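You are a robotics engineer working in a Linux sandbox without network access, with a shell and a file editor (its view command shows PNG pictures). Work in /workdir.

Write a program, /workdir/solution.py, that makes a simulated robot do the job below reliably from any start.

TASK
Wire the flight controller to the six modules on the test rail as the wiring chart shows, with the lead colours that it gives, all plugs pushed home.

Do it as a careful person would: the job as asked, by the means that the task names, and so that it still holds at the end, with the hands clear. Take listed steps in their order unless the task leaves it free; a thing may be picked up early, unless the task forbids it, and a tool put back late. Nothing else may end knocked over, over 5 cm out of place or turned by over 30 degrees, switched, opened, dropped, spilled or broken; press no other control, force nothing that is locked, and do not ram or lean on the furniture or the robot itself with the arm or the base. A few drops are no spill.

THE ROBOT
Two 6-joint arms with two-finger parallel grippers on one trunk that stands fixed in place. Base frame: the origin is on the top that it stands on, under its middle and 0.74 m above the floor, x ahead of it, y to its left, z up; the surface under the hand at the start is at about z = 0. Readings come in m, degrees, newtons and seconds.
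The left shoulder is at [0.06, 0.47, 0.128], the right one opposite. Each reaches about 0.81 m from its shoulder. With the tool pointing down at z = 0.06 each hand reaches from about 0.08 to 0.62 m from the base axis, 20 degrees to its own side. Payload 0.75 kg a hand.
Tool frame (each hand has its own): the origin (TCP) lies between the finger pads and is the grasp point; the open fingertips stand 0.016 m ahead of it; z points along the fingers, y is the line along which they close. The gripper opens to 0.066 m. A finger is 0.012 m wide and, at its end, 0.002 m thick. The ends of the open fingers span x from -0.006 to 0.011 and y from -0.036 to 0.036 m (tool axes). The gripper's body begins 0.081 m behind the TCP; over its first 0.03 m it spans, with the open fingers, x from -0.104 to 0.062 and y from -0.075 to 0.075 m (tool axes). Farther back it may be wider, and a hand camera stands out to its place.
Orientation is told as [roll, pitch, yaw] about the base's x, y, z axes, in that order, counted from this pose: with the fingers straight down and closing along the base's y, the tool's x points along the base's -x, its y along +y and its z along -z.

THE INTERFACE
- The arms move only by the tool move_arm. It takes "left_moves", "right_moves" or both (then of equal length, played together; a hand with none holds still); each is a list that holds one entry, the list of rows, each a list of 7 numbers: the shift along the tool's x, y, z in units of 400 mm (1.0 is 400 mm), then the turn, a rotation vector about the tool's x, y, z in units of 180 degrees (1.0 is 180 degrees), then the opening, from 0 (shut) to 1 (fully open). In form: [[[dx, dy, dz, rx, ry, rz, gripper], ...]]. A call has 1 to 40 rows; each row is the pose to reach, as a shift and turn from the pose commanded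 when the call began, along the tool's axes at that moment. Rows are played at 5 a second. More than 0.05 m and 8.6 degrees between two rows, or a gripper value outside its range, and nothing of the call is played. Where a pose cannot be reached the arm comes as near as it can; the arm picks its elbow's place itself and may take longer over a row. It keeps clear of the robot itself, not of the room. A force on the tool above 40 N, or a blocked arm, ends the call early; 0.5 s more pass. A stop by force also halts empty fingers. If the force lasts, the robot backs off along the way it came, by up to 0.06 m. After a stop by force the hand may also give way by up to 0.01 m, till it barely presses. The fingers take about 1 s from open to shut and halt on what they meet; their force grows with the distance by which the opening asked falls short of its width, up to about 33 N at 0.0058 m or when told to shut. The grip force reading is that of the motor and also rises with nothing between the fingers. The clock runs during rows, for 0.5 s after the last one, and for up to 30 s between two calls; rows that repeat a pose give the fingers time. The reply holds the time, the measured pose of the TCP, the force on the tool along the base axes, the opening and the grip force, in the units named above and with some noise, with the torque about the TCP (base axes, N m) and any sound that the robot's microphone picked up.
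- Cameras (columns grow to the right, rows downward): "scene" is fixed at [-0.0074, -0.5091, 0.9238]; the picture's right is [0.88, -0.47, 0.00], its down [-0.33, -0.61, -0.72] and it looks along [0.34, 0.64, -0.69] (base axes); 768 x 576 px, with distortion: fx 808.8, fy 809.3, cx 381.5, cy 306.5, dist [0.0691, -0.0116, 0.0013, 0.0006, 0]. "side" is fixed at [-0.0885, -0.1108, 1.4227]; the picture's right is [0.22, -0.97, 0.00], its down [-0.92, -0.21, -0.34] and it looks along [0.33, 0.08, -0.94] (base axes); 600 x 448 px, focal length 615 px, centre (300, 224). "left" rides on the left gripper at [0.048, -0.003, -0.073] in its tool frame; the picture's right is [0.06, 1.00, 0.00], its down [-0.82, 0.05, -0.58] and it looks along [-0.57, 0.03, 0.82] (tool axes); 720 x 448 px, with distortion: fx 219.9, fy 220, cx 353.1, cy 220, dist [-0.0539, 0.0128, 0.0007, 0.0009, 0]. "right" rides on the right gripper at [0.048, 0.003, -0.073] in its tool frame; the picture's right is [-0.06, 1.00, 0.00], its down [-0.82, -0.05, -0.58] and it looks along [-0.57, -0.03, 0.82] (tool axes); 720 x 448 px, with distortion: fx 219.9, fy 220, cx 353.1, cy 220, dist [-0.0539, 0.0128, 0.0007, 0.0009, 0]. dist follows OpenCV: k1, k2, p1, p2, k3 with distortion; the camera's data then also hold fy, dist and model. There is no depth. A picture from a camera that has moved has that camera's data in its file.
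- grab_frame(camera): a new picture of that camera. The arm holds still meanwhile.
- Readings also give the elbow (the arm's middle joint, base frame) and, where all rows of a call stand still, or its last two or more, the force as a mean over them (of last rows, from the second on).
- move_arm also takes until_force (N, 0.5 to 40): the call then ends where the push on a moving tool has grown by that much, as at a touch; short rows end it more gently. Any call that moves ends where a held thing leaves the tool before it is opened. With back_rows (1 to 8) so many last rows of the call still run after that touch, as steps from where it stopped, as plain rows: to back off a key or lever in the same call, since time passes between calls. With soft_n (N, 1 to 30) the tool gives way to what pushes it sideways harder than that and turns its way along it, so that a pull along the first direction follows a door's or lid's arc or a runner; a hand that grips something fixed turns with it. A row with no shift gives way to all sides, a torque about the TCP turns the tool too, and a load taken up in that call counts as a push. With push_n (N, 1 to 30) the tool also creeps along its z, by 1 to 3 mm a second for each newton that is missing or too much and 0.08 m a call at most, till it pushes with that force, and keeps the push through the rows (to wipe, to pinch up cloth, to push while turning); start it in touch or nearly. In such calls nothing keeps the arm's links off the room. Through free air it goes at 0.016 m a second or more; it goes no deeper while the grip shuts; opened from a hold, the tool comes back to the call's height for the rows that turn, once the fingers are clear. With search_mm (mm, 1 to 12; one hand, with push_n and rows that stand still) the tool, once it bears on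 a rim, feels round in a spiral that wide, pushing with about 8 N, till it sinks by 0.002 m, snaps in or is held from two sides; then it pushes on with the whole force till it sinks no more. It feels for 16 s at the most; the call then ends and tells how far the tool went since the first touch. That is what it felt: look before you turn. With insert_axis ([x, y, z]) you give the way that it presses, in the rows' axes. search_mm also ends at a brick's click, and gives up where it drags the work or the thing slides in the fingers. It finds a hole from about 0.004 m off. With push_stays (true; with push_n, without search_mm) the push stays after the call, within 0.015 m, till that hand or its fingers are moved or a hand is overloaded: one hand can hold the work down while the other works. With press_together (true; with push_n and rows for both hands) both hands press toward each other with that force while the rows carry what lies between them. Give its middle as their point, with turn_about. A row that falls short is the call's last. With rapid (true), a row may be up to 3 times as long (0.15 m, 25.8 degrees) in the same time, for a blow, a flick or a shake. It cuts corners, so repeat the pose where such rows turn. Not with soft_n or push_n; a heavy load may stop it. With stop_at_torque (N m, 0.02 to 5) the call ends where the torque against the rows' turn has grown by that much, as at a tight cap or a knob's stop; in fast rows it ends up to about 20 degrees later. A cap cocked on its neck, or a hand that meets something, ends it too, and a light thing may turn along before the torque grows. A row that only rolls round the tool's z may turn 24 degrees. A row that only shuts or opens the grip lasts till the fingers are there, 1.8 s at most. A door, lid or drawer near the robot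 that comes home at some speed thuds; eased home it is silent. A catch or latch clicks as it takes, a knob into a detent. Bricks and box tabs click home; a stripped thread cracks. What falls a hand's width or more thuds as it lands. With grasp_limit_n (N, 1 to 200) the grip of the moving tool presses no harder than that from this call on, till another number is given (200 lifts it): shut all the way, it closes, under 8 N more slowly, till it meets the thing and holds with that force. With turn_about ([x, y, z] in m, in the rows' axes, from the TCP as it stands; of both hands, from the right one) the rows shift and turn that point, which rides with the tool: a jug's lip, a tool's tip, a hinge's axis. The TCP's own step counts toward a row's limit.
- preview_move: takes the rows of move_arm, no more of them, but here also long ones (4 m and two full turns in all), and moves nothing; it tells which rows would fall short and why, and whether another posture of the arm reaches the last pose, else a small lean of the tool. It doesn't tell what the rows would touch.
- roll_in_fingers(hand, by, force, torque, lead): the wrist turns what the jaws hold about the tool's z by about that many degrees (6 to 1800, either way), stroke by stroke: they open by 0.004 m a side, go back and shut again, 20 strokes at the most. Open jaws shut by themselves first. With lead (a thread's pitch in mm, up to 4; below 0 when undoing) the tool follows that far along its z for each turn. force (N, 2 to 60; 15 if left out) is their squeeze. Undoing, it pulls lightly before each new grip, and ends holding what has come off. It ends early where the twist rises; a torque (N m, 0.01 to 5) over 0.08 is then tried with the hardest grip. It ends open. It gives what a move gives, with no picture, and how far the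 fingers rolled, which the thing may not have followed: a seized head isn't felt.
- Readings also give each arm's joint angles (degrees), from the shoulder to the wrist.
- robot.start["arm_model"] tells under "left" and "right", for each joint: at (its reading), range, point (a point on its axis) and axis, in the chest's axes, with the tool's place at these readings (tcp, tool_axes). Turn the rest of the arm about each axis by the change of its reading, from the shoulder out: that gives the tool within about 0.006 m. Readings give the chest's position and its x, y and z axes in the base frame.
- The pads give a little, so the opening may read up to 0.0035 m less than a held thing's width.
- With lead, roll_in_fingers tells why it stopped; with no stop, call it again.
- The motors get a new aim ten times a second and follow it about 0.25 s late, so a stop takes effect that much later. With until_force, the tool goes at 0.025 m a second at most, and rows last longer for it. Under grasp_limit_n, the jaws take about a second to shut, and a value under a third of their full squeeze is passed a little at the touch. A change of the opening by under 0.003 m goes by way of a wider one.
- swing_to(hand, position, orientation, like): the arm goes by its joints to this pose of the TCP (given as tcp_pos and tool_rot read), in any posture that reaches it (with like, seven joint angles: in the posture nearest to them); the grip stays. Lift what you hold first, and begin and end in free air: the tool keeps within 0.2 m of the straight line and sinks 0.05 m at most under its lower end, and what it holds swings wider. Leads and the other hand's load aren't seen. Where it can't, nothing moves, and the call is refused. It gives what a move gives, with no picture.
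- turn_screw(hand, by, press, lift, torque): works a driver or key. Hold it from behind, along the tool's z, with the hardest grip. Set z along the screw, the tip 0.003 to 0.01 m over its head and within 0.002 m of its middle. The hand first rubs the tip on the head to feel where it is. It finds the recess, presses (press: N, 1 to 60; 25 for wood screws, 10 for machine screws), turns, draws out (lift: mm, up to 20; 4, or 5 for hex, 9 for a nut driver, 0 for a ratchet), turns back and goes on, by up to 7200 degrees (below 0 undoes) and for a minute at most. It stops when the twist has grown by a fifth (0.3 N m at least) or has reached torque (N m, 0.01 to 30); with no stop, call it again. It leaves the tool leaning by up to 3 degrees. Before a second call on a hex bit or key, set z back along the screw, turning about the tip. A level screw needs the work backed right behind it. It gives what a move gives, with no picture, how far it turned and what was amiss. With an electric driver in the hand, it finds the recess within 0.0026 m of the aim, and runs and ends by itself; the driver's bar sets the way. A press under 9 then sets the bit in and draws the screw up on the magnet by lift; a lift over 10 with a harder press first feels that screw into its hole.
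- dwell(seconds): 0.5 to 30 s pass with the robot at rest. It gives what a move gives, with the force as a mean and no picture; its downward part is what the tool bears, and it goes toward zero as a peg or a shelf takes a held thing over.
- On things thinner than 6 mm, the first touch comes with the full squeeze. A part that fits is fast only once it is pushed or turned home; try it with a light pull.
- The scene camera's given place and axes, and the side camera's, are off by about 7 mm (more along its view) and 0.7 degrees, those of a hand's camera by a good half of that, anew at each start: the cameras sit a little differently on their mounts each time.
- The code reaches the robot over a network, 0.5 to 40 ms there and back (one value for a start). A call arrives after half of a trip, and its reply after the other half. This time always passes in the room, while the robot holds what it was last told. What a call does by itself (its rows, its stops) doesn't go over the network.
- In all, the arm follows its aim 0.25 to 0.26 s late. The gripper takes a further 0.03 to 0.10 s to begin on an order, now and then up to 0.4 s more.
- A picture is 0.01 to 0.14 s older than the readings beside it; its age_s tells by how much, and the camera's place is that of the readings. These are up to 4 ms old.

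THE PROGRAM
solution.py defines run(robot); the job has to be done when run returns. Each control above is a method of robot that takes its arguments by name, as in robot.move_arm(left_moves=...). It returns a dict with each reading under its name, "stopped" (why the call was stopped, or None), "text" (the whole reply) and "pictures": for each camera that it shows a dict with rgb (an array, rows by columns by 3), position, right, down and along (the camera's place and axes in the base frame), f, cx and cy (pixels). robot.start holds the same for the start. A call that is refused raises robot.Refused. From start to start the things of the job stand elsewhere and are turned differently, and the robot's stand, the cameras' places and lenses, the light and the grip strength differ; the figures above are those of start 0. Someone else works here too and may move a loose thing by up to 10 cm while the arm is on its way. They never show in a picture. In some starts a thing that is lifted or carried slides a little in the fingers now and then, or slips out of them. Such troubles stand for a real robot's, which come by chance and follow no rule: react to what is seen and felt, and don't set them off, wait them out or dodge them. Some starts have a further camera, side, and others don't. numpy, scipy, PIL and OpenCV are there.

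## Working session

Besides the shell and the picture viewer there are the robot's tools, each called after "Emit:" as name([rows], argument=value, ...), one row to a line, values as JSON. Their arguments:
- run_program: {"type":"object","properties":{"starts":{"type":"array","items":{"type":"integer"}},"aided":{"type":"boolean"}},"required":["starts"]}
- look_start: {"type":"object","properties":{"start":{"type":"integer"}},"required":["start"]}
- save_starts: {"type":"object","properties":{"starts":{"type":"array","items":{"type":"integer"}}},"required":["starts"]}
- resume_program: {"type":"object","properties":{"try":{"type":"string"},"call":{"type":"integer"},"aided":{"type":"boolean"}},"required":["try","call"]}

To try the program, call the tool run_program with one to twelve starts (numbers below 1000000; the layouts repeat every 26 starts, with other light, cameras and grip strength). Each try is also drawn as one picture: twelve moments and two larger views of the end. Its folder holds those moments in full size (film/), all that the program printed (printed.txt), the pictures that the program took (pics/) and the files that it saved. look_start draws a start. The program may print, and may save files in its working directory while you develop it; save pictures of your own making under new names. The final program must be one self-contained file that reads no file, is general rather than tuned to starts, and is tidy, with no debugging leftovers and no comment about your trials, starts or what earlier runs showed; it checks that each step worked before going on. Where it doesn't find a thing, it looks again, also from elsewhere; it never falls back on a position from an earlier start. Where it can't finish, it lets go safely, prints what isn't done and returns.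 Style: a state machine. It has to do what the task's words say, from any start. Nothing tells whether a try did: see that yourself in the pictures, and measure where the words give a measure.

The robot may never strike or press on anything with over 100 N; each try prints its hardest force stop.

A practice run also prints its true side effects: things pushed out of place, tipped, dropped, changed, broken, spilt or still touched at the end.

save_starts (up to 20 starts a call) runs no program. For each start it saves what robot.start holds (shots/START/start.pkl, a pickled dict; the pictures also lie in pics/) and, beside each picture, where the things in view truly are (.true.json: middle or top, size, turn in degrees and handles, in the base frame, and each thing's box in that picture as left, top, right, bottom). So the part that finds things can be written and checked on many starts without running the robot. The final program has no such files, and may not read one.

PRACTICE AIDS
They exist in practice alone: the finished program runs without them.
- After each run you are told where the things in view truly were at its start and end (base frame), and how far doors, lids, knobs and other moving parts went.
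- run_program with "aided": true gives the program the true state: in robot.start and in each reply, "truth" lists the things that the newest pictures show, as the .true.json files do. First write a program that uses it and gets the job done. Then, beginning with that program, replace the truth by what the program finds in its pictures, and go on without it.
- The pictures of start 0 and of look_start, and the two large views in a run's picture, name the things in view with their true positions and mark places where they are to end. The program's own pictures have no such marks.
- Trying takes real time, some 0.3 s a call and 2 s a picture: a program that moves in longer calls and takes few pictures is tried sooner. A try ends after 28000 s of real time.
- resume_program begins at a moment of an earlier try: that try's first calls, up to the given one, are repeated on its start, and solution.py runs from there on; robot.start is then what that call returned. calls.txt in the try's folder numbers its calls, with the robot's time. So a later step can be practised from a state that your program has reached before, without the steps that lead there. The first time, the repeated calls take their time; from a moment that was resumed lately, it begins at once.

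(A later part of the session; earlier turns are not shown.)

View /workdir/tmp/a.png

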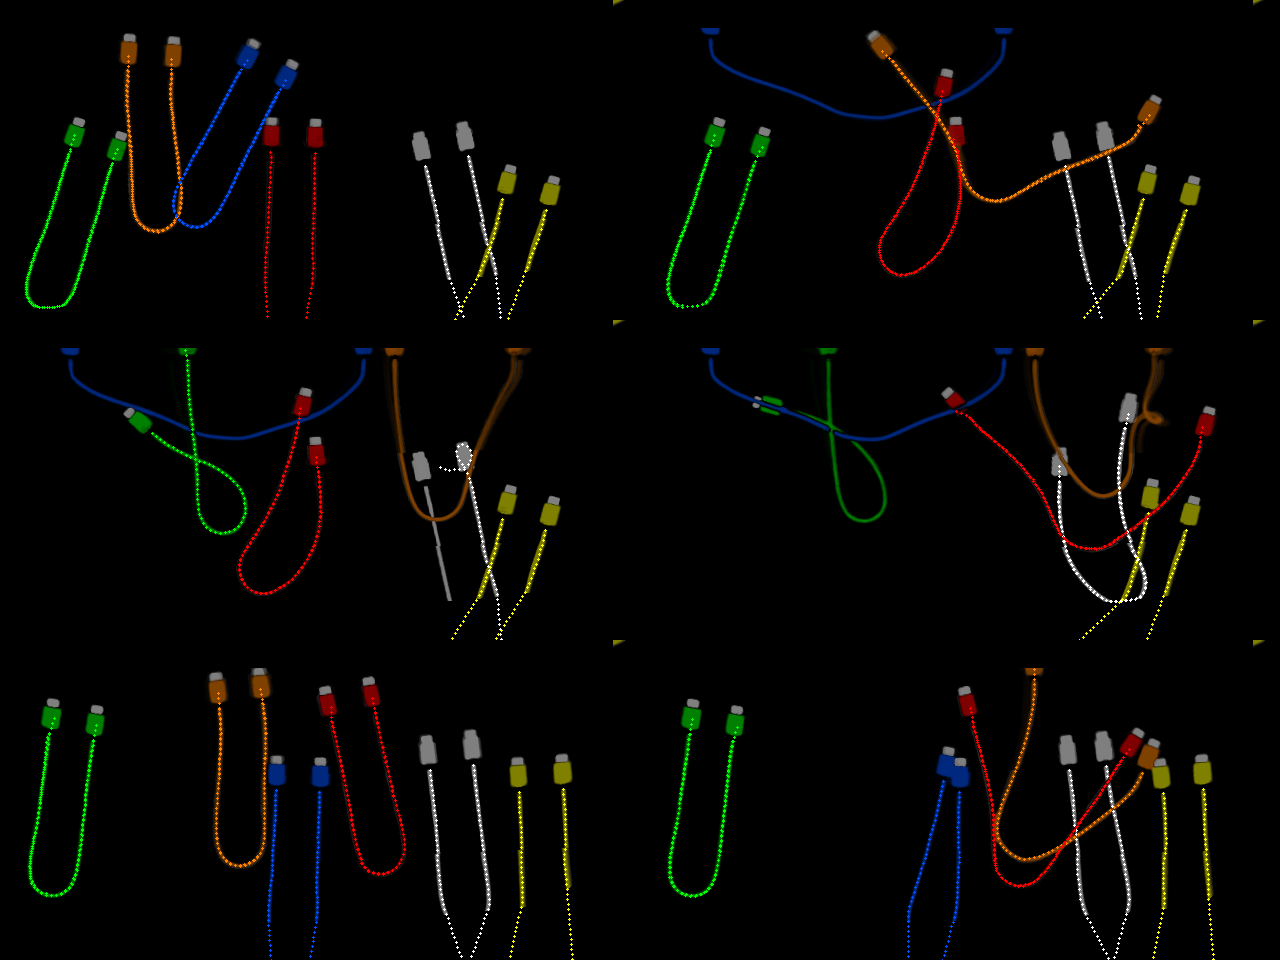

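```bash
cd /workdir && ls && wc -l src/*.py && cat src/00_head.py src/10_geometry.py src/20_picture.py
```

```text
ba.py
build.py
dev.py
geo.py
kin.py
lib0.py
mont.py
off.py
pics
runs
sfm.py
shots
sol.py
solution.py
src
start0
t1.py
t2.py
t3.py
t4.py
t5.py
t6.py
t7.py
tmp
   46 src/00_head.py
   56 src/10_geometry.py
   77 src/20_picture.py
  157 src/30_arm.py
   94 src/40_calibrate.py
   97 src/50_rail.py
   49 src/55_colour.py
  188 src/60_plugs.py
   41 src/62_cables.py
   89 src/65_chart.py
   49 src/70_survey.py
   54 src/75_grasps.py
  266 src/80_job.py
 1263 total
"""Wire the flight controller to the six modules on the test rail, as the wiring chart shows."""
import itertools

import cv2
import numpy as np
from scipy.optimize import least_squares, linear_sum_assignment, minimize
from scipy.sparse import coo_matrix
from scipy.sparse.csgraph import connected_components
from scipy.spatial.transform import Rotation

# The robot (m, s, radians).
FINGERS_DOWN = np.diag([-1.0, 1.0, -1.0])
FULL_OPENING = 0.066
ROW_TIME, ROW_TURN = 0.2, np.radians(7)
LEAST_ELBOW = np.radians(30)
FINGER_END = np.array([0.003, 0.0, 0.016])          # middle of the fingers' ends, tool axes
FINGER_OUTLINE = np.array([[-0.010, -0.0002, -0.058], [-0.0025, -0.0002, 0.0163], [0.0085, -0.0002, 0.0165],
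                           [0.0085, 0.002, 0.0165], [0.017, 0.028, -0.030], [0.019, 0.07, -0.040]])
JOINT_LEAD = np.radians([[-0.2, -0.9, -0.45, -0.15, -0.3, -0.2], [0.2, 0.2, 0.45, 0.35, 0.2, 0.2]])
LEAD_RANGE = np.radians([0.3, 1.2, 0.6, 0.4, 0.4, 0.3])
ERROR_SPREAD = np.array([1e-5] + [0.035] * 5 + [0.007] * 3 + [0.004] * 2 + [0.008])

# The rail, in its own frame: x = 0 is its face, y = 0 the controller's middle, z = 0 the bench.
PORT_Y = 0.029 * (2.5 - np.arange(6))
MODULE_Y = np.array([0.245, 0.190, 0.135, -0.135, -0.190, -0.245])
SOCKET_Y = np.r_[PORT_Y, MODULE_Y]
SOCKET_Z = 0.021
SOCKET_RIM, SOCKET_MOUTH = np.array([0.0128, 0.0074]), np.array([0.0110, 0.0056])

# A plug, in its own frame: x toward its tip from the middle of its body, y along its width.
BODY_HALF, TIP = np.array([0.010, 0.007, 0.005]), 0.017
CABLE_RADIUS, CABLE_LENGTH, CABLE_STEP = 0.00175, 0.34, 0.005

# Paints as they look in white light, and how far (degrees) their hue may stray.
PAINTS = {"red": ((180, 35, 35), 11), "orange": ((235, 115, 38), 11), "yellow": ((205, 168, 25), 13),
          "green": ((50, 140, 68), 22), "blue": ((48, 100, 200), 20), "purple": ((78, 44, 150), 18)}
CONTROLLER_PAINT = (40, 95, 72)
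LEADS = ("white", "yellow", "orange", "red", "green", "blue")
LYING_SPREAD = (0.01, 0.01, 0.0005, 0.05, 0.05, 0.4)
LOOSE_SPREAD = (0.005, 0.005, 0.003, 0.3, 0.2, 0.2)
HELD_SPREAD = (0.003, 0.0004, 0.003, 0.015, 0.2, 0.015)
RAIL_DEPTH, RAIL_END = 0.048, 0.285
RAIL_BOXES = [((-0.007, -RAIL_END, -0.01), (RAIL_DEPTH + 0.007, RAIL_END, 0.007)),
              ((0.0, -0.267, 0.0), (RAIL_DEPTH, 0.267, 0.046)),
              ((0.008, -0.262, 0.0), (RAIL_DEPTH, 0.262, 0.058)),
              ((0.018, 0.115, 0.0), (RAIL_DEPTH, 0.155, 0.085)), ((0.018, -0.155, 0.0), (RAIL_DEPTH, -0.115, 0.085))]


# --------------------------------------------------------------------------- geometry

def pose(rotation=np.eye(3), place=(0, 0, 0)):
    matrix = np.eye(4)
    matrix[:3, :3], matrix[:3, 3] = rotation, place
    return matrix


def turn(vector):
    return cv2.Rodrigues(np.asarray(vector, float))[0]


def turn_vector(rotation):
    return Rotation.from_matrix(rotation).as_rotvec()


def euler(roll, pitch, yaw):
    return Rotation.from_euler("xyz", [roll, pitch, yaw], degrees=True).as_matrix()


def inverse(matrix):
    return pose(matrix[:3, :3].T, -matrix[:3, :3].T @ matrix[:3, 3])


def apply(matrix, points):
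    return np.asarray(points) @ matrix[:3, :3].T + matrix[:3, 3]


def shifted(matrix, shift):
    return pose(place=shift) @ matrix


def difference(goal, present):
    """Shift and turn from one pose to another, along the fixed axes."""
    return np.r_[goal[:3, 3] - present[:3, 3], turn_vector(goal[:3, :3] @ present[:3, :3].T)]


def nudged(matrix, step):
    return pose(turn(step[3:]) @ matrix[:3, :3], matrix[:3, 3] + step[:3])


def hand_pose(place, tilt=0.0, yaw=0.0):
    """The fingers point down, leaning forward by tilt, turned about the vertical by yaw (degrees)."""
    return pose(euler(0, -tilt, yaw) @ FINGERS_DOWN, place)


def wrapped(degrees):
    return (degrees + 180.0) % 360.0 - 180.0


def vertex(before, at, after):
    """Where the parabola through three samples has its top, from the middle one."""
    bend = before - 2 * at + after
    return float(np.clip(0.5 * (before - after) / bend, -1, 1)) if bend < 0 else 0.0


# --------------------------------------------------------------------------- pictures

class Picture:
    """A hand camera's picture. Its pose follows the arm's calibration and is told in the arm's frame."""

    def __init__(self, arm, data):
        self.arm, self.rgb = arm, np.ascontiguousarray(data["rgb"])
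        self.focal = np.array([data["f"], data.get("fy", data["f"])])
        self.centre = np.array([data["cx"], data["cy"]]) - 0.5
        self.dist = np.array(data.get("dist", np.zeros(5)), float)
        u, _, v = np.linalg.svd(np.stack([data["right"], data["down"], data["along"]], 1))
        self.read_pose = pose(u @ v, data["position"])
        self.read_tool, self.joints, self.opening = arm.reading, arm.joints, arm.opening
        self.features = self.layers = None
        self.refresh()

    def pose_with(self, errors):
        return self.arm.bend(self.joints, errors[:6]) @ self.read_pose @ pose(turn(errors[6:9]), errors[9:12])

    def refresh(self):
        self.pose = self.arm.frame @ self.pose_with(self.arm.errors)
        self.tool = self.arm.frame @ self.arm.bend(self.joints, self.arm.errors[:6]) @ self.read_tool
        self.clear = self.clear_of_fingers(0.0)
        self.clear_inside = self.clear_of_fingers(0.0012)

    def pixels(self, seen):
        """Pixels of points that are given in the camera's own axes."""
        depth = np.maximum(seen[..., 2], 1e-4)
        x, y = np.clip(seen[..., 0] / depth, -4, 4), np.clip(seen[..., 1] / depth, -4, 4)
        k1, k2, p1, p2, k3 = self.dist
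        r2 = x * x + y * y
        gain = 1 + r2 * (k1 + r2 * (k2 + r2 * k3))
        return self.centre + self.focal * np.stack([x * gain + 2 * p1 * x * y + p2 * (r2 + 2 * x * x),
                                                    y * gain + p1 * (r2 + 2 * y * y) + 2 * p2 * x * y], -1)

    def project(self, points):
        return self.pixels(apply(inverse(self.pose), points))

    def rays(self, pixels):
        """Unit directions through pixels, in the camera's own axes."""
        lens = np.array([[self.focal[0], 0, self.centre[0]], [0, self.focal[1], self.centre[1]], [0, 0, 1]])
        flat = cv2.undistortPointsIter(np.asarray(pixels, float).reshape(-1, 1, 2), lens, self.dist,
                                       None, None, (3, 30, 1e-9))[:, 0]
        rays = np.c_[flat, np.ones(len(flat))]
        return rays / np.linalg.norm(rays, axis=1)[:, None]

    def shows(self, point):
        """Whether a point lies within the picture."""
        seen = apply(inverse(self.pose), point)
        pixel = self.pixels(seen)
        return bool(seen[2] > 0.02 and (pixel > 0).all() and (pixel < self.rgb.shape[1::-1]).all())

    def clear_of_fingers(self, pad):
        """1 where the gripper doesn't hide the room; with a pad, also what lies between its fingers."""
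        height, width = self.rgb.shape[:2]
        clear = np.ones((height, width), np.float32)
        for side in (1, -1):
            corners = (FINGER_OUTLINE + [0, self.opening / 2 + pad, 0]) * [1, side, 1]
            outline = np.concatenate([np.linspace(a, b, 8) for a, b in zip(corners, corners[1:])])
            line = self.project(apply(self.tool, outline))
            edge = width if side > 0 else -1
            line = np.r_[[[line[0, 0], height]], line, [[edge, line[-1, 1]], [edge, height]]]
            cv2.fillPoly(clear, [np.round(line * 8).astype(np.int32)], 0, shift=3)
        return clear

    def sample(self, layer, points):
        """A layer of the picture, read where a grid of points falls; 0 outside it."""
        where = self.project(points).astype(np.float32)
        return cv2.remap(layer, where[..., 0], where[..., 1], cv2.INTER_LINEAR)


def grid(origin, across, down, columns, rows):
    """Points of a plane, one for each pixel of a flat view of it."""
    return (np.asarray(origin) + np.arange(columns)[None, :, None] * np.asarray(across)
            + np.arange(rows)[:, None, None] * np.asarray(down))
```

```bash
cd /workdir && cat src/30_arm.py src/40_calibrate.py
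```

```text
# --------------------------------------------------------------------------- the arm

class Arm:
    """One arm. Poses are true ones, in the rail's frame once that is known; 'reading' and 'aim' are the motors'."""

    def __init__(self, robot, name):
        self.robot, self.name = robot, name
        model = robot.start["arm_model"][name]
        chest = np.array(robot.start["chest position"])
        self.used = [j for j, axis in enumerate(model["axis"]) if np.any(axis)]
        self.axes = np.array(model["axis"])[self.used]
        self.axes /= np.linalg.norm(self.axes, axis=1)[:, None]
        self.points = np.array(model["point"])[self.used] + chest
        self.zero = np.radians(model["at"])[self.used]
        self.limits = np.radians(model["range"])[self.used]
        u, _, v = np.linalg.svd(np.array(model["tool_axes"]).T)
        self.tool_at_zero = pose(u @ v, np.array(model["tcp"]) + chest)
        self.errors = np.zeros(12)
        self.frame = np.eye(4)
        self.read(robot.start)
        self.aim, self.grip = self.reading, min(1.0, self.opening / FULL_OPENING)
        self.lead, self.way = JOINT_LEAD.copy(), np.zeros(6, int)
        self.survey, self.room, self.white, self.mat = [], None, None, None

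    # -- kinematics

    def chain(self, joints):
        """The tool's pose and its Jacobian."""
        link, lines = np.eye(4), []
        for axis, point, angle in zip(self.axes, self.points, joints - self.zero):
            lines.append((link[:3, :3] @ axis, apply(link, point)))
            rotation = turn(axis * angle)
            link = link @ pose(rotation, point - rotation @ point)
        tool = link @ self.tool_at_zero
        axes, points = np.array(lines).transpose(1, 0, 2)
        return tool, np.c_[np.cross(axes, tool[:3, 3] - points), axes].T

    def bend(self, joints, offsets):
        """What offsets of the joints do to the hand."""
        return self.chain(joints + offsets)[0] @ inverse(self.chain(joints)[0])

    def solve(self, goal, joints):
        """Joint angles for a pose, and how far (m) they fall short of it."""
        weight = np.array([1, 1, 1, 0.2, 0.2, 0.2])
        for _ in range(40):
            tool, jacobian = self.chain(joints)
            miss, jacobian = weight * difference(goal, tool), weight[:, None] * jacobian
            if np.linalg.norm(miss) < 1e-6:
                break
            step = np.linalg.solve(jacobian.T @ jacobian + 1e-5 * np.eye(6), jacobian.T @ miss)
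            joints = np.clip(joints + step / max(1, np.abs(step).max() / 0.3), *self.limits.T)
        return joints, np.linalg.norm(miss)

    def joints_for(self, goal):
        """The joint readings at which the hand truly has this pose, and how far they fall short."""
        joints, short = self.solve(inverse(self.frame) @ goal, self.joints + self.errors[:6])
        return joints - self.errors[:6], short

    def reaches(self, goal):
        joints, short = self.joints_for(goal)
        room = np.minimum(joints - self.limits[:, 0], self.limits[:, 1] - joints)
        return bool(short < 1e-4 and room.min() > np.radians(3) and joints[2] > LEAST_ELBOW)

    @property
    def tool(self):
        return self.frame @ self.bend(self.joints, self.errors[:6]) @ self.reading

    # -- talking to the robot

    def read(self, reply):
        name = self.name
        self.reading = pose(euler(*reply[name + "_tool_rot"]) @ FINGERS_DOWN, reply[name + "_tcp_pos"])
        self.joints = self.solve(self.reading, np.radians(reply[name + "_joint angles"])[self.used])[0]
        self.opening, self.squeeze = reply[name + "_opening"], reply[name + "_grip_force"]
        self.force = np.array(reply[name + "_contact_force"])
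        self.stopped, self.text = reply["stopped"], reply["text"]

    def look(self):
        picture = Picture(self, self.robot.grab_frame(camera=self.name)["pictures"][self.name])
        trace("picture", picture)  #dev
        return picture

    def play(self, aims, grip=None, speed=0.2, rest=0, **options):
        """Lead the motors' aim through these poses. False if the call was stopped."""
        self.grip = self.grip if grip is None else grip
        path, last = [], self.aim
        for aim in aims:
            step = difference(aim, last)
            count = max(np.linalg.norm(step[:3]) / (speed * ROW_TIME), np.linalg.norm(step[3:]) / ROW_TURN, 1)
            count = int(np.ceil(count - 1e-6))
            path += [nudged(last, step * (k + 1) / count) for k in range(count)]
            last = aim
        path += path[-1:] * rest
        for first in range(0, len(path), 40):
            part = [inverse(self.aim) @ aim for aim in path[first:first + 40]]
            rows = [np.r_[row[:3, 3] / 0.4, turn_vector(row[:3, :3]) / np.pi, self.grip].tolist() for row in part]
            self.read(self.robot.move_arm(**{self.name + "_moves": [rows]}, **options))
            self.aim = path[first + len(rows) - 1]
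            trace("move", self, len(rows), options)  #dev
            if self.stopped:
                self.aim = self.reading
                return False
        return True

    # -- moving against the joints' friction

    def note_leads(self, before, learning):
        """Each joint trails its aim by a lead that depends on the way it moves; keep those up to date."""
        lead, went = self.solve(self.aim, self.joints)[0] - self.joints, self.joints - before
        trace("lead", self, lead, went)  #dev
        for j in np.flatnonzero(np.abs(went) > np.radians(0.04)):
            self.way[j] = way = int(went[j] > 0)
            if learning[j]:
                change = 0.7 * (lead[j] - self.lead[way, j])
                self.lead[:, j] += np.where(np.arange(2) == way, change, 0.5 * change)
        self.lead = np.clip(self.lead, JOINT_LEAD - LEAD_RANGE, JOINT_LEAD + LEAD_RANGE)

    def move(self, *goals, **options):
        """Go through true poses; the hand ends some millimetres off."""
        aims, joints = [], self.joints
        for goal in goals:
            before, joints = joints, self.joints_for(goal)[0]
            way = np.clip((joints - before) / np.radians(0.5), -1, 1)
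            aims.append(self.chain(joints + self.lead.mean(0) + 0.4 * way * (self.lead[1] - self.lead[0]))[0])
        if not self.play(aims, **options):
            return False
        self.note_leads(before, np.abs(joints - before) > np.radians(1.5))
        return True

    def creep(self, goal, slack=0.0008, **options):
        """One short step to a true pose. A joint turns back only if it is off by more than the slack."""
        before, wanted = self.joints, self.joints_for(goal)[0]
        lever = np.maximum(np.linalg.norm(self.chain(before)[1][:3], axis=0), 0.06)
        way, every = (wanted > before).astype(int), np.arange(6)
        moving = np.abs(wanted - before) * lever > np.where(way == self.way, 0.00015, slack)
        aimed = np.where(moving, wanted + self.lead[way, every], self.solve(self.aim, before)[0])
        if not self.play([self.chain(aimed)[0]], **{"speed": 0.025, **options}):
            return False
        stuck = moving & (np.abs(self.joints - before) < np.radians(0.04))
        self.lead[way, every] += stuck * (2 * way - 1) * np.minimum(np.abs(wanted - before), 0.1 * (self.lead[1] - self.lead[0]))
        self.note_leads(before, moving)
        return True

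    def miss(self, goal):
        return difference(goal, self.tool)

    def settle(self, goal, within=0.001, tries=4, **options):
        """Creep till the hand is that near to a true pose."""
        for _ in range(tries):
            if np.linalg.norm(self.miss(goal)[:3]) < within or not self.creep(goal, **options):
                break
        return np.linalg.norm(self.miss(goal)[:3]) < within

    def fingers(self, opening, rest=2, **options):
        return self.play([self.aim], grip=opening / FULL_OPENING, rest=rest, **options)


# --------------------------------------------------------------------------- self-calibration

def features_of(picture):
    if picture.features is None:
        mask = cv2.erode((picture.clear > 0).astype(np.uint8), np.ones((11, 11)))
        sift = cv2.SIFT_create(contrastThreshold=0.02, enable_precise_upscale=True)
        keys, words = sift.detectAndCompute(cv2.cvtColor(picture.rgb, cv2.COLOR_RGB2GRAY), mask)
        small = [k for k, key in enumerate(keys) if key.size < 9]
        picture.features = (np.array([keys[k].pt for k in small]), words[small]) if len(small) > 2 else ([], [])
    return picture.features


def feature_tracks(pictures, poses):
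    """Features seen in three pictures or more: for each sighting its picture, its track and its pixel."""
    found = [features_of(picture) for picture in pictures]
    first = np.cumsum([0] + [len(pixels) for pixels, _ in found])
    usable = [i for i, (pixels, _) in enumerate(found) if len(pixels)]
    rays = {i: pictures[i].rays(found[i][0]) @ poses[i][:3, :3].T for i in usable}
    links = [(0, 0)]
    for i, j in itertools.combinations(usable, 2):
        for best, second in cv2.BFMatcher().knnMatch(found[i][1], found[j][1], 2):
            if best.distance < 0.72 * second.distance:
                normal = np.cross(poses[j][:3, 3] - poses[i][:3, 3], rays[i][best.queryIdx])
                if abs(normal @ rays[j][best.trainIdx]) < 0.06 * np.linalg.norm(normal):
                    links.append((first[i] + best.queryIdx, first[j] + best.trainIdx))
    graph = coo_matrix((np.ones(len(links)), np.array(links).T), shape=(first[-1] + 1,) * 2)
    track = connected_components(graph, directed=False)[1][:-1]
    shot = np.repeat(np.arange(len(pictures)), np.diff(first))
    counts = np.zeros((len(track) + 1, len(pictures)), int)
    np.add.at(counts, (track, shot), 1)
    keep = ((counts.sum(1) >= 3) & (counts.max(1) == 1))[track]
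    pixels = np.concatenate([np.reshape(pixels, (-1, 2)) for pixels, _ in found])
    return shot[keep], np.unique(track[keep], return_inverse=True)[1], pixels[keep]


def summed(index, values):
    total = np.zeros((index.max() + 1,) + values.shape[1:])
    np.add.at(total, index, values)
    return total


def calibrate(arm):
    """Bundle adjustment of the survey pictures: finds the joints' offsets and how the camera sits on the hand.

    Leaves the points that it found in arm.room (base frame). False if the pictures don't bear it out."""
    pictures, errors = arm.survey, arm.errors.copy()

    def poses_with(values):
        return np.array([picture.pose_with(values) for picture in pictures])

    def misses(poses, points):
        seen = np.einsum("nji,nj->ni", poses[shot, :3, :3], points[track] - poses[shot, :3, 3])
        return pictures[0].pixels(seen) - pixels

    poses = poses_with(errors)
    shot, track, pixels = feature_tracks(pictures, poses)
    if len(shot) < 150:
        return False
    rays = np.einsum("nij,nj->ni", poses[shot, :3, :3], pictures[0].rays(pixels))
    across = np.eye(3) - rays[:, :, None] * rays[:, None, :]
    points = np.linalg.solve(summed(track, across) + 1e-9 * np.eye(3), summed(track, across @ poses[shot, :3, 3:]))[..., 0]
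    far = np.linalg.norm(points[track] - poses[shot, :3, 3], axis=1)
    wild = summed(track, (np.linalg.norm(misses(poses, points), axis=1) > 18) | (far > 0.8) | (far < 0.03)) > 0
    keep = ~wild[track]
    if keep.sum() < 150:
        return False
    shot, track, pixels, points = shot[keep], (np.cumsum(~wild) - 1)[track[keep]], pixels[keep], points[~wild]

    for step in range(18):
        miss = misses(poses, points)
        weight = 4 / (1 + (miss ** 2).sum(1) / max(0.3, 5 * 0.75 ** step) ** 2)
        by_error = np.stack([misses(poses_with(errors + d), points) - miss for d in 1e-6 * np.eye(12)], -1) / 1e-6
        by_point = np.stack([misses(poses, points + d) - miss for d in 1e-6 * np.eye(3)], -1) / 1e-6
        weighted = (by_point * weight[:, None, None]).transpose(0, 2, 1)
        own = np.linalg.inv(summed(track, weighted @ by_point) + 10 * np.eye(3))
        mixed, pull = summed(track, weighted @ by_error), summed(track, weighted @ miss[..., None])
        normal = (np.einsum("n,nai,naj->ij", weight, by_error, by_error) + np.diag(ERROR_SPREAD ** -2.0)
                  - np.einsum("pai,paj->ij", mixed, own @ mixed))
        slope = (np.einsum("n,nai,na->i", weight, by_error, miss) + errors / ERROR_SPREAD ** 2
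                 - np.einsum("pai,pa->i", mixed, (own @ pull)[..., 0]))
        change = -np.linalg.solve(normal, slope)
        errors, points = errors + change, points - (own @ (pull + mixed @ change[:, None]))[..., 0]
        poses = poses_with(errors)

    miss = np.linalg.norm(misses(poses, points), axis=1)
    trace("note", f"calibrate {arm.name} {len(pictures)} pics {len(miss)} obs med {np.median(miss):.3f} dq {np.degrees(errors[:9]).round(2)} {(errors[9:]*1000).round(1)}")  #dev
    if np.median(miss) > 0.6:
        return False
    arm.errors, arm.room = errors, points[summed(track, miss > 1) == 0]
    for picture in pictures:
        picture.refresh()
    return True
```

```bash
cd /workdir && cat src/50_rail.py src/55_colour.py src/60_plugs.py
```

```text
# --------------------------------------------------------------------------- the rail

def paleness(picture):
    return picture.rgb.min(2).astype(np.float32)


def socket_pattern(size, margin):
    """A socket's dark mouth in its pale rim, at so many metres a pixel."""
    half = np.ceil((SOCKET_RIM / 2 + margin) / size).astype(int)
    y, z = np.meshgrid(*[np.abs(np.arange(-n, n + 1)) * size for n in half])

    def inside(extent):
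        return np.clip((extent[0] / 2 - y) / size + 0.5, 0, 1) * np.clip((extent[1] / 2 - z) / size + 0.5, 0, 1)

    pattern = 0.25 + 0.75 * inside(SOCKET_RIM) - 0.85 * inside(SOCKET_MOUTH)
    return cv2.GaussianBlur(pattern.astype(np.float32), (0, 0), 0.0005 / size, borderType=cv2.BORDER_REPLICATE)


def spot_controller(picture):
    """The best match to the controller's row of numbered sockets: its score, and the rail's frame in the arm's."""
    size, best = 0.001, (0.0, None)
    face = np.full((31, 175), 0.25, np.float32)
    socket = socket_pattern(size, 0.001)
    rows, columns = np.array(socket.shape) // 2
    for number, y in enumerate(PORT_Y, 1):
        column = int(round(87 - y / size))
        face[23 - rows:24 + rows, column - columns:column + columns + 1] = socket
        digit = np.zeros((31 * 4, 175 * 4), np.uint8)
        cv2.putText(digit, str(number), (4 * column - 20, 58), cv2.FONT_HERSHEY_SIMPLEX, 2.0, 255, 7)
        face += cv2.resize(digit, face.shape[::-1], interpolation=cv2.INTER_AREA) / np.float32(255)
    face = cv2.GaussianBlur(face, (0, 0), 0.8)
    pale, (x0, y0, _) = paleness(picture), picture.pose[:3, 3]
    for yaw in (-9, -6, -3, 0, 3, 6, 9):
        for ahead in np.arange(0.06, 0.34, 0.005):
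            frame = pose(euler(0, 0, yaw), (x0, y0, 0)) @ pose(place=(ahead, 0, 0))
            points = apply(frame, grid((0, 0.25, SOCKET_Z + 0.043), (0, -size, 0), (0, 0, -size), 500, 71))
            scores = cv2.matchTemplate(picture.sample(pale, points), face, cv2.TM_CCOEFF_NORMED)
            _, score, _, (column, row) = cv2.minMaxLoc(scores)
            if score > best[0]:
                best = score, pose(frame[:3, :3], points[row + 23, column + 87] - [0, 0, SOCKET_Z])
    return best


def sight_socket(picture, centre, reach):
    """Where a socket shows on the rail's face, within reach of a point: (point, score), or None."""
    size = 0.0004
    pattern = socket_pattern(size, 0.0002)
    rows, columns = np.array(pattern.shape) + 2 * int(reach / size + 1)
    points = grid(np.asarray(centre) + [0, columns // 2 * size, rows // 2 * size], (0, -size, 0), (0, 0, -size), columns, rows)
    scores = cv2.matchTemplate(picture.sample(paleness(picture), points), pattern, cv2.TM_CCOEFF_NORMED)
    hidden = (picture.sample(picture.clear, points) < 0.99).astype(np.float32)
    scores[cv2.matchTemplate(hidden, np.ones_like(pattern), cv2.TM_CCORR) > 0.5] = -1
    _, score, _, (column, row) = cv2.minMaxLoc(scores)
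    around = scores[max(row - 1, 0):row + 2, max(column - 1, 0):column + 2]
    if score < 0.5 or around.shape != (3, 3) or around.min() == -1:
        return None
    offset = [0, -vertex(*around[1]) * size, -vertex(*around[:, 1]) * size]
    return points[row + pattern.shape[0] // 2, column + pattern.shape[1] // 2] + offset, score


def set_frame(arm, frame):
    arm.frame = frame
    for picture in arm.survey:
        picture.refresh()


def fit_rail(arm):
    """Move the arm's frame till the sockets in its survey pictures lie where the rail has them. True if they do."""
    foot = arm.points[0] * [1, 1, 0]
    for reach in (0.008, 0.005, 0.003, 0.002):
        eyes, marks, sockets = [], [], []
        for picture in arm.survey:
            eye = picture.pose[:3, 3]
            for y in SOCKET_Y:
                socket = np.array([0, y, SOCKET_Z])
                far = np.linalg.norm(socket - eye)
                sighting = -eye[0] / far ** 2 > 2.6 and sight_socket(picture, socket, reach)
                if sighting:
                    eyes.append(eye), marks.append(sighting[0]), sockets.append(socket)
        if len(marks) < 8:
            return False
        eyes, marks, sockets = np.array(eyes), np.array(marks), np.array(sockets)

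        def misses(step):
            change = nudged(np.eye(4), step)
            start, ray = apply(change, eyes), (marks - eyes) @ change[:3, :3].T
            on_face = start - ray * start[:, :1] / ray[:, :1]
            miss = (on_face - sockets)[:, 1:] * -start[:, :1] / (ray ** 2).sum(1)[:, None]
            return np.r_[miss.ravel() / 0.002, apply(change @ arm.frame, foot)[2] / 0.001]

        fit = least_squares(misses, np.zeros(6), loss="cauchy", f_scale=reach / 0.002, x_scale=0.001)
        set_frame(arm, nudged(np.eye(4), fit.x) @ arm.frame)
    good = np.hypot(*fit.fun[:-1].reshape(-1, 2).T) < 2
    trace("note", f"rail {arm.name} {len(good)} sightings {good.sum()} good rms {fit.fun[:-1].reshape(-1, 2)[good].std(0).round(2)} frame {difference(inverse(arm.frame), np.eye(4)).round(4)}")  #dev
    return good.sum() >= max(8, 0.6 * len(good)) and len(set(sockets[good, 1])) >= 3


# --------------------------------------------------------------------------- colours

def ramp(value, low, high):
    return np.clip((value - low) / (high - low), 0, 1)


def tint(rgb):
    """Colour without brightness as a complex number: 0 for grey, its angle the hue."""
    rgb = np.asarray(rgb, np.float32) + 2
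    red, green, blue = np.moveaxis(rgb / rgb.sum(-1, keepdims=True), -1, 0)
    return (red - (green + blue) / 2) + 1j * np.float32(0.866) * (green - blue)


def shades(picture):
    """For each pixel, how surely it shows each paint, something white or of metal, or something black."""
    if picture.layers is None:
        rgb = picture.rgb / picture.arm.white
        smooth = cv2.GaussianBlur(rgb, (0, 0), 0.5)
        colour, light = tint(smooth), smooth.mean(2)
        mat = picture.arm.mat
        is_mat = (np.abs(colour - mat) < 0.45 * abs(mat)) * picture.clear
        coarse = [cv2.resize(layer, None, fx=1 / 8, fy=1 / 8, interpolation=cv2.INTER_AREA) for layer in (light * is_mat, is_mat)]
        near, weight = [cv2.GaussianBlur(layer, (0, 0), 1.5) + 0.02 * cv2.GaussianBlur(layer, (0, 0), 10) for layer in coarse]
        light = light / cv2.resize((near + 1e-3) / (weight + 1e-5), light.shape[::-1])
        layers = {}
        for name, (paint, spread) in PAINTS.items():
            share = (colour - 0.6 * mat) / (tint(paint) - 0.6 * mat)
            stray = np.abs(np.degrees(np.angle(share))) / spread
            layers[name] = ramp(np.abs(share), 0.25, 0.7) * ramp(stray, 1.3, 0.7) * ramp(light, 0.15, 0.3)
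        grey = ramp((colour / mat).real, 0.9, 0.3)
        layers["white"] = ramp(light + 0.45 * grey, 1.25, 1.85) * ramp(np.abs(colour), 0.16, 0.09)
        layers["black"] = ramp(light, 0.75, 0.4) * ramp(np.abs(colour), 0.3, 0.15)
        picture.layers = {name: layer.astype(np.float32) for name, layer in layers.items()}
    return picture.layers


def learn_colours(arm):
    """The camera's colour cast from the brightest grey things behind the rail, and the tint of the bench."""
    behind = grid((0.06, 0.25, 0.0), (0, -0.005, 0), (0.003, 0, 0.005), 100, 50)
    bench = grid((-0.02, 0.25, 0.0), (0, -0.005, 0), (-0.005, 0, 0), 100, 50)
    seen = [np.concatenate([picture.sample(picture.rgb, points)[picture.sample(picture.clear, points) > 0.99]
                            for picture in arm.survey]).astype(np.float32) for points in (behind, bench)]
    grey = seen[0][(np.abs(tint(seen[0])) < 0.1) & (seen[0].min(1) > 110) & (seen[0].max(1) < 250)]
    white = np.median(grey / grey.mean(1, keepdims=True), 0) if len(grey) else np.ones(3)
    arm.white = white.astype(np.float32)
    arm.mat = tint(np.median(seen[1], 0) / arm.white)
    trace("note", "colours", arm.white, arm.mat)  #dev


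# --------------------------------------------------------------------------- plugs

def block(start, end, width, height, bevel):
    """Corners of a bevelled block that lies along x."""
    signs = np.array(list(itertools.product((-1, 1), repeat=3)))
    half = np.array([end - start, width, height]) / 2
    return np.concatenate([signs * (half - bevel * (1 - axis)) for axis in np.eye(3)]) + [(start + end) / 2, 0, 0]


def cone(start, end, first, last):
    angles = np.arange(10) * np.pi / 5
    return np.array([(x, r * np.cos(a), r * np.sin(a)) for x, r in ((start, first), (end, last)) for a in angles])


PARTS = {"shell": block(0.009, TIP, 0.0102, 0.0053, 0.0004), "body": block(-0.010, 0.010, 0.014, 0.010, 0.0009),
         "boot": cone(-0.010, -TIP, 0.0029, 0.002), "stub": cone(-TIP, -0.024, 0.00175, 0.00175)}


class Outline:
    """The outline of one part of a plug in a picture."""

    def __init__(self, picture, plug, part):
        points = PARTS[part]
        pixels = picture.project(apply(plug, points))
        order = cv2.convexHull(pixels.astype(np.float32), returnPoints=False)[:, 0]
        self.part, self.points, self.pixels = part, points[order], pixels[order]
        along = np.roll(self.pixels, -1, 0) - self.pixels
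        self.lengths = np.maximum(np.linalg.norm(along, axis=1), 1e-9)
        self.outward = along[:, ::-1] * [1, -1] / self.lengths[:, None]

    def depth(self, pixels):
        """How far pixels lie within it."""
        return ((self.pixels * self.outward).sum(1) - pixels @ self.outward.T).min(-1)

    def marks(self, spacing):
        """Points of the plug, spread evenly along the outline, with the way out at each."""
        ends = np.cumsum(self.lengths)
        way = np.arange(spacing / 2, ends[-1], spacing)
        side = np.searchsorted(ends, way)
        share = ((ends[side] - way) / self.lengths[side])[:, None]
        return self.points[side] * share + np.roll(self.points, -1, 0)[side] * (1 - share), self.outward[side]


def outlines(picture, plug):
    """The outlines of a plug's parts, the farthest part first."""
    eye = apply(inverse(plug), picture.pose[:3, 3])[0]
    order = sorted(PARTS, key=lambda part: -max(PARTS[part][:, 0].min() - eye, eye - PARTS[part][:, 0].max()))
    return [Outline(picture, plug, part) for part in order]


def shade_of(part, colour):
    return {"shell": "white", "boot": "black"}.get(part, colour)


def read_at(layer, pixels):
    pixels = np.asarray(pixels, np.float32)
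    flat = pixels.reshape(-1, 2) if pixels.ndim == 2 else pixels
    return cv2.remap(layer, flat[..., 0], flat[..., 1], cv2.INTER_LINEAR).reshape(pixels.shape[:-1] + layer.shape[2:])


def plug_edges(picture, colour, plug, reach):
    """Where the plug's outline truly shows, within reach pixels: points, ways out, pixels found, weights."""
    shapes, found = outlines(picture, plug), []
    steps = np.arange(-reach - 2, reach + 2.1, 0.5)
    for rank, shape in enumerate(shapes):
        points, outward = shape.marks(max(1.5, shape.lengths.sum() / 60))
        pixels = picture.project(apply(plug, points))
        keep = np.ones(len(points), bool)
        if shape.part == "stub":
            keep = points[:, 0] > PARTS["stub"][:, 0].max() - 1e-5
        for other_rank, other in enumerate(shapes):
            alike = shade_of(other.part, colour) == shade_of(shape.part, colour)
            if other_rank > rank or (alike and other is not shape):
                keep &= other.depth(pixels + outward) < 0
        if not keep.any():
            continue
        points, outward = points[keep], outward[keep]
        lines = pixels[keep][:, None] + steps[:, None] * outward[:, None]
        shade = read_at(shades(picture)[shade_of(shape.part, colour)], lines)
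        rgb = cv2.GaussianBlur(read_at(picture.rgb, lines).astype(np.float32), (5, 1), 1.0)
        slope = np.linalg.norm(rgb[:, 5:-3] - rgb[:, 3:-5], axis=2)
        drop = np.clip(shade[:, 1:-7] - shade[:, 7:-1], 0, 1)
        score = drop * slope / (1 + (steps[4:-4] / reach) ** 2)
        rows, best = np.arange(len(score)), np.clip(score.argmax(1), 1, score.shape[1] - 2)
        for _ in range(2):
            best = np.clip(best + slope[rows[:, None], best[:, None] + [-1, 0, 1]].argmax(1) - 1, 1, score.shape[1] - 2)
        offset = steps[4 + best] + 0.5 * np.array([vertex(*slope[k, b - 1:b + 2]) for k, b in enumerate(best)])
        edge = pixels[keep] + offset[:, None] * outward
        weight = (ramp(drop[rows, best], 0.2, 0.7) * ramp(slope[rows, best], 4, 25)
                  * (read_at(picture.clear_inside, edge) > 0.99) * (0.5 if shape.part == "boot" else 1))
        found.append((points, outward, edge, weight))
    return [np.concatenate(column) for column in zip(*found)] if found else None


def agreement(picture, colour, plug):
    """Up to 1: whether body, shell and boot show where they should, and the paint ends there. None if out of sight."""
    shapes, layers = outlines(picture, plug), shades(picture)
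    pixels = np.concatenate([shape.pixels for shape in shapes])
    low, high = pixels.min(0), pixels.max(0)
    size = np.linalg.norm(high - low)
    margin = 0.15 * size
    pixels = np.stack(np.meshgrid(*np.linspace(low - margin, high + margin, 44).T), -1).reshape(-1, 2)
    clear = read_at(picture.clear_inside, pixels) > 0.99
    depths = np.array([shape.depth(pixels) for shape in shapes])
    shown, weights = [], []
    for rank, shape in enumerate(shapes):
        inside = (depths[rank] > 0.01 * size) & (depths[rank + 1:] < -0.01 * size).all(0)
        if shape.part == "body":
            body = depths[rank]
            if (inside & clear).sum() < 0.6 * max(inside.sum(), 1):
                return None
        if shape.part != "stub" and (inside & clear).sum() >= 3:
            shown.append(read_at(layers[shade_of(shape.part, colour)], pixels[inside & clear]).mean())
            weights.append({"body": 0.55, "shell": 0.3, "boot": 0.15}[shape.part])
    rim = clear & (body > -0.09 * size) & (depths.max(0) < -0.02 * size - 0.5)
    spill = read_at(layers[colour], pixels[rim]).mean() if rim.any() else 0
    return float(np.average(shown, weights=weights) - 0.7 * spill) if shown else None


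def fit_plug(pictures, colour, start, spread, reaches=(0.004, 0.002, 0.001, 0.001)):
    """The pose near start that explains the pictures best, and its agreement with them.

    spread tells how far it may be off along and about the plug's own axes."""
    step, spread = np.zeros(6), np.asarray(spread)

    def plug(values):
        return start @ nudged(np.eye(4), values * spread)

    for reach in reaches:
        views = []
        for picture in pictures:
            scale = picture.focal[0] / np.linalg.norm((picture.pose - plug(step))[:3, 3])
            pixels = max(2, round(reach * scale))
            edges = picture.shows(plug(step)[:3, 3]) and plug_edges(picture, colour, plug(step), pixels)
            if edges:
                views.append((picture, 0.25 * pixels, *edges))
        if not views:
            return start, 0.0
        tolerance = np.concatenate([np.full(len(view[2]), view[1]) for view in views])
        weight = np.concatenate([view[5] for view in views])

        def misses(values):
            trial = plug(values)
            return np.concatenate([((picture.project(apply(trial, points)) - edge) * outward).sum(1)
                                   for picture, _, points, outward, edge, _ in views])

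        miss = misses(step)
        slopes = np.stack([misses(step + d) - miss for d in 1e-3 * np.eye(6)], 1) / 1e-3
        change = np.zeros(6)
        for slack in (3, 1.5, 1, 1):
            trust = weight / (1 + ((miss + slopes @ change) / (slack * tolerance)) ** 2) / (2 * tolerance) ** 2
            change = -np.linalg.solve((slopes.T * trust) @ slopes + np.eye(6), (slopes.T * trust) @ miss + step)
        step = step + change
    scores = [agreement(view[0], colour, plug(step)) for view in views]
    return plug(step), float(np.mean([score for score in scores if score is not None] or [0]))


def spot_plugs(picture, colour, middle, reach):
    """Plugs of a colour that lie within reach (x, y) of a point of the bench: (agreement, pose), the best first."""
    size, layers = 0.001, shades(picture)
    rows, columns = (2 * np.asarray(reach) / size).astype(int)
    points = grid((middle[0] + reach[0], middle[1] + reach[1], BODY_HALF[2] + 0.001), (0, -size, 0), (-size, 0, 0), columns, rows)
    paint = cv2.GaussianBlur(picture.sample(layers[colour] * picture.clear, points), (0, 0), 0.0045 / size)
    steep = np.linalg.norm(points - picture.pose[:3, 3], axis=2) < 2.3 * picture.pose[2, 3]
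    peaks = (paint > 0.55) & (paint >= cv2.dilate(paint, np.ones((13, 13)))) & steep & ~on_rail(points)
    probes = [(layers[colour], 0.45, [(x, y, 0.002) for x in (-0.007, 0, 0.007) for y in (-0.004, 0.004)]),
              (layers["white"], 0.3, [(x, y, 0.002) for x in (0.013, 0.016) for y in (-0.003, 0.003)]),
              (layers["black"], 0.25, [(x, 0, 0.001) for x in (-0.0135, -0.016)]),
              (layers[colour], 0.15, [(x, 0, -0.001) for x in (-0.025, -0.030)]),
              (layers[colour], -0.4, [(x, y, 0) for x in (-0.008, 0.008) for y in (-0.013, 0.013)] + [(0.03, 0, 0)])]
    trials = np.array([pose(euler(0, 0, yaw)) @ pose(place=(x, y, 0))
                       for yaw in range(0, 360, 10) for x in (-0.008, -0.004, 0, 0.004) for y in (-0.003, 0, 0.003)])
    found = []
    for peak in points[peaks][np.argsort(-paint[peaks])][:14]:
        place = np.r_[peak[:2], BODY_HALF[2]]
        score = sum(weight * picture.sample(layer, (trials[:, :3, :3] @ np.transpose(spots)).transpose(0, 2, 1)
                                            + trials[:, None, :3, 3] + place).mean(1) for layer, weight, spots in probes)
        start = shifted(trials[score.argmax()], place)
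        if score.max() > 0.5 and all(np.linalg.norm((start - plug)[:3, 3]) > 0.008 for _, plug in found):
            plug, score = fit_plug([picture], colour, start, LYING_SPREAD)
            found.append((score, plug))
    return sorted(found, key=lambda item: -item[0])


def on_rail(points, margin=0.0):
    return (points[..., 0] > -margin) & (points[..., 0] < RAIL_DEPTH + margin) & (np.abs(points[..., 1]) < RAIL_END + margin)
```

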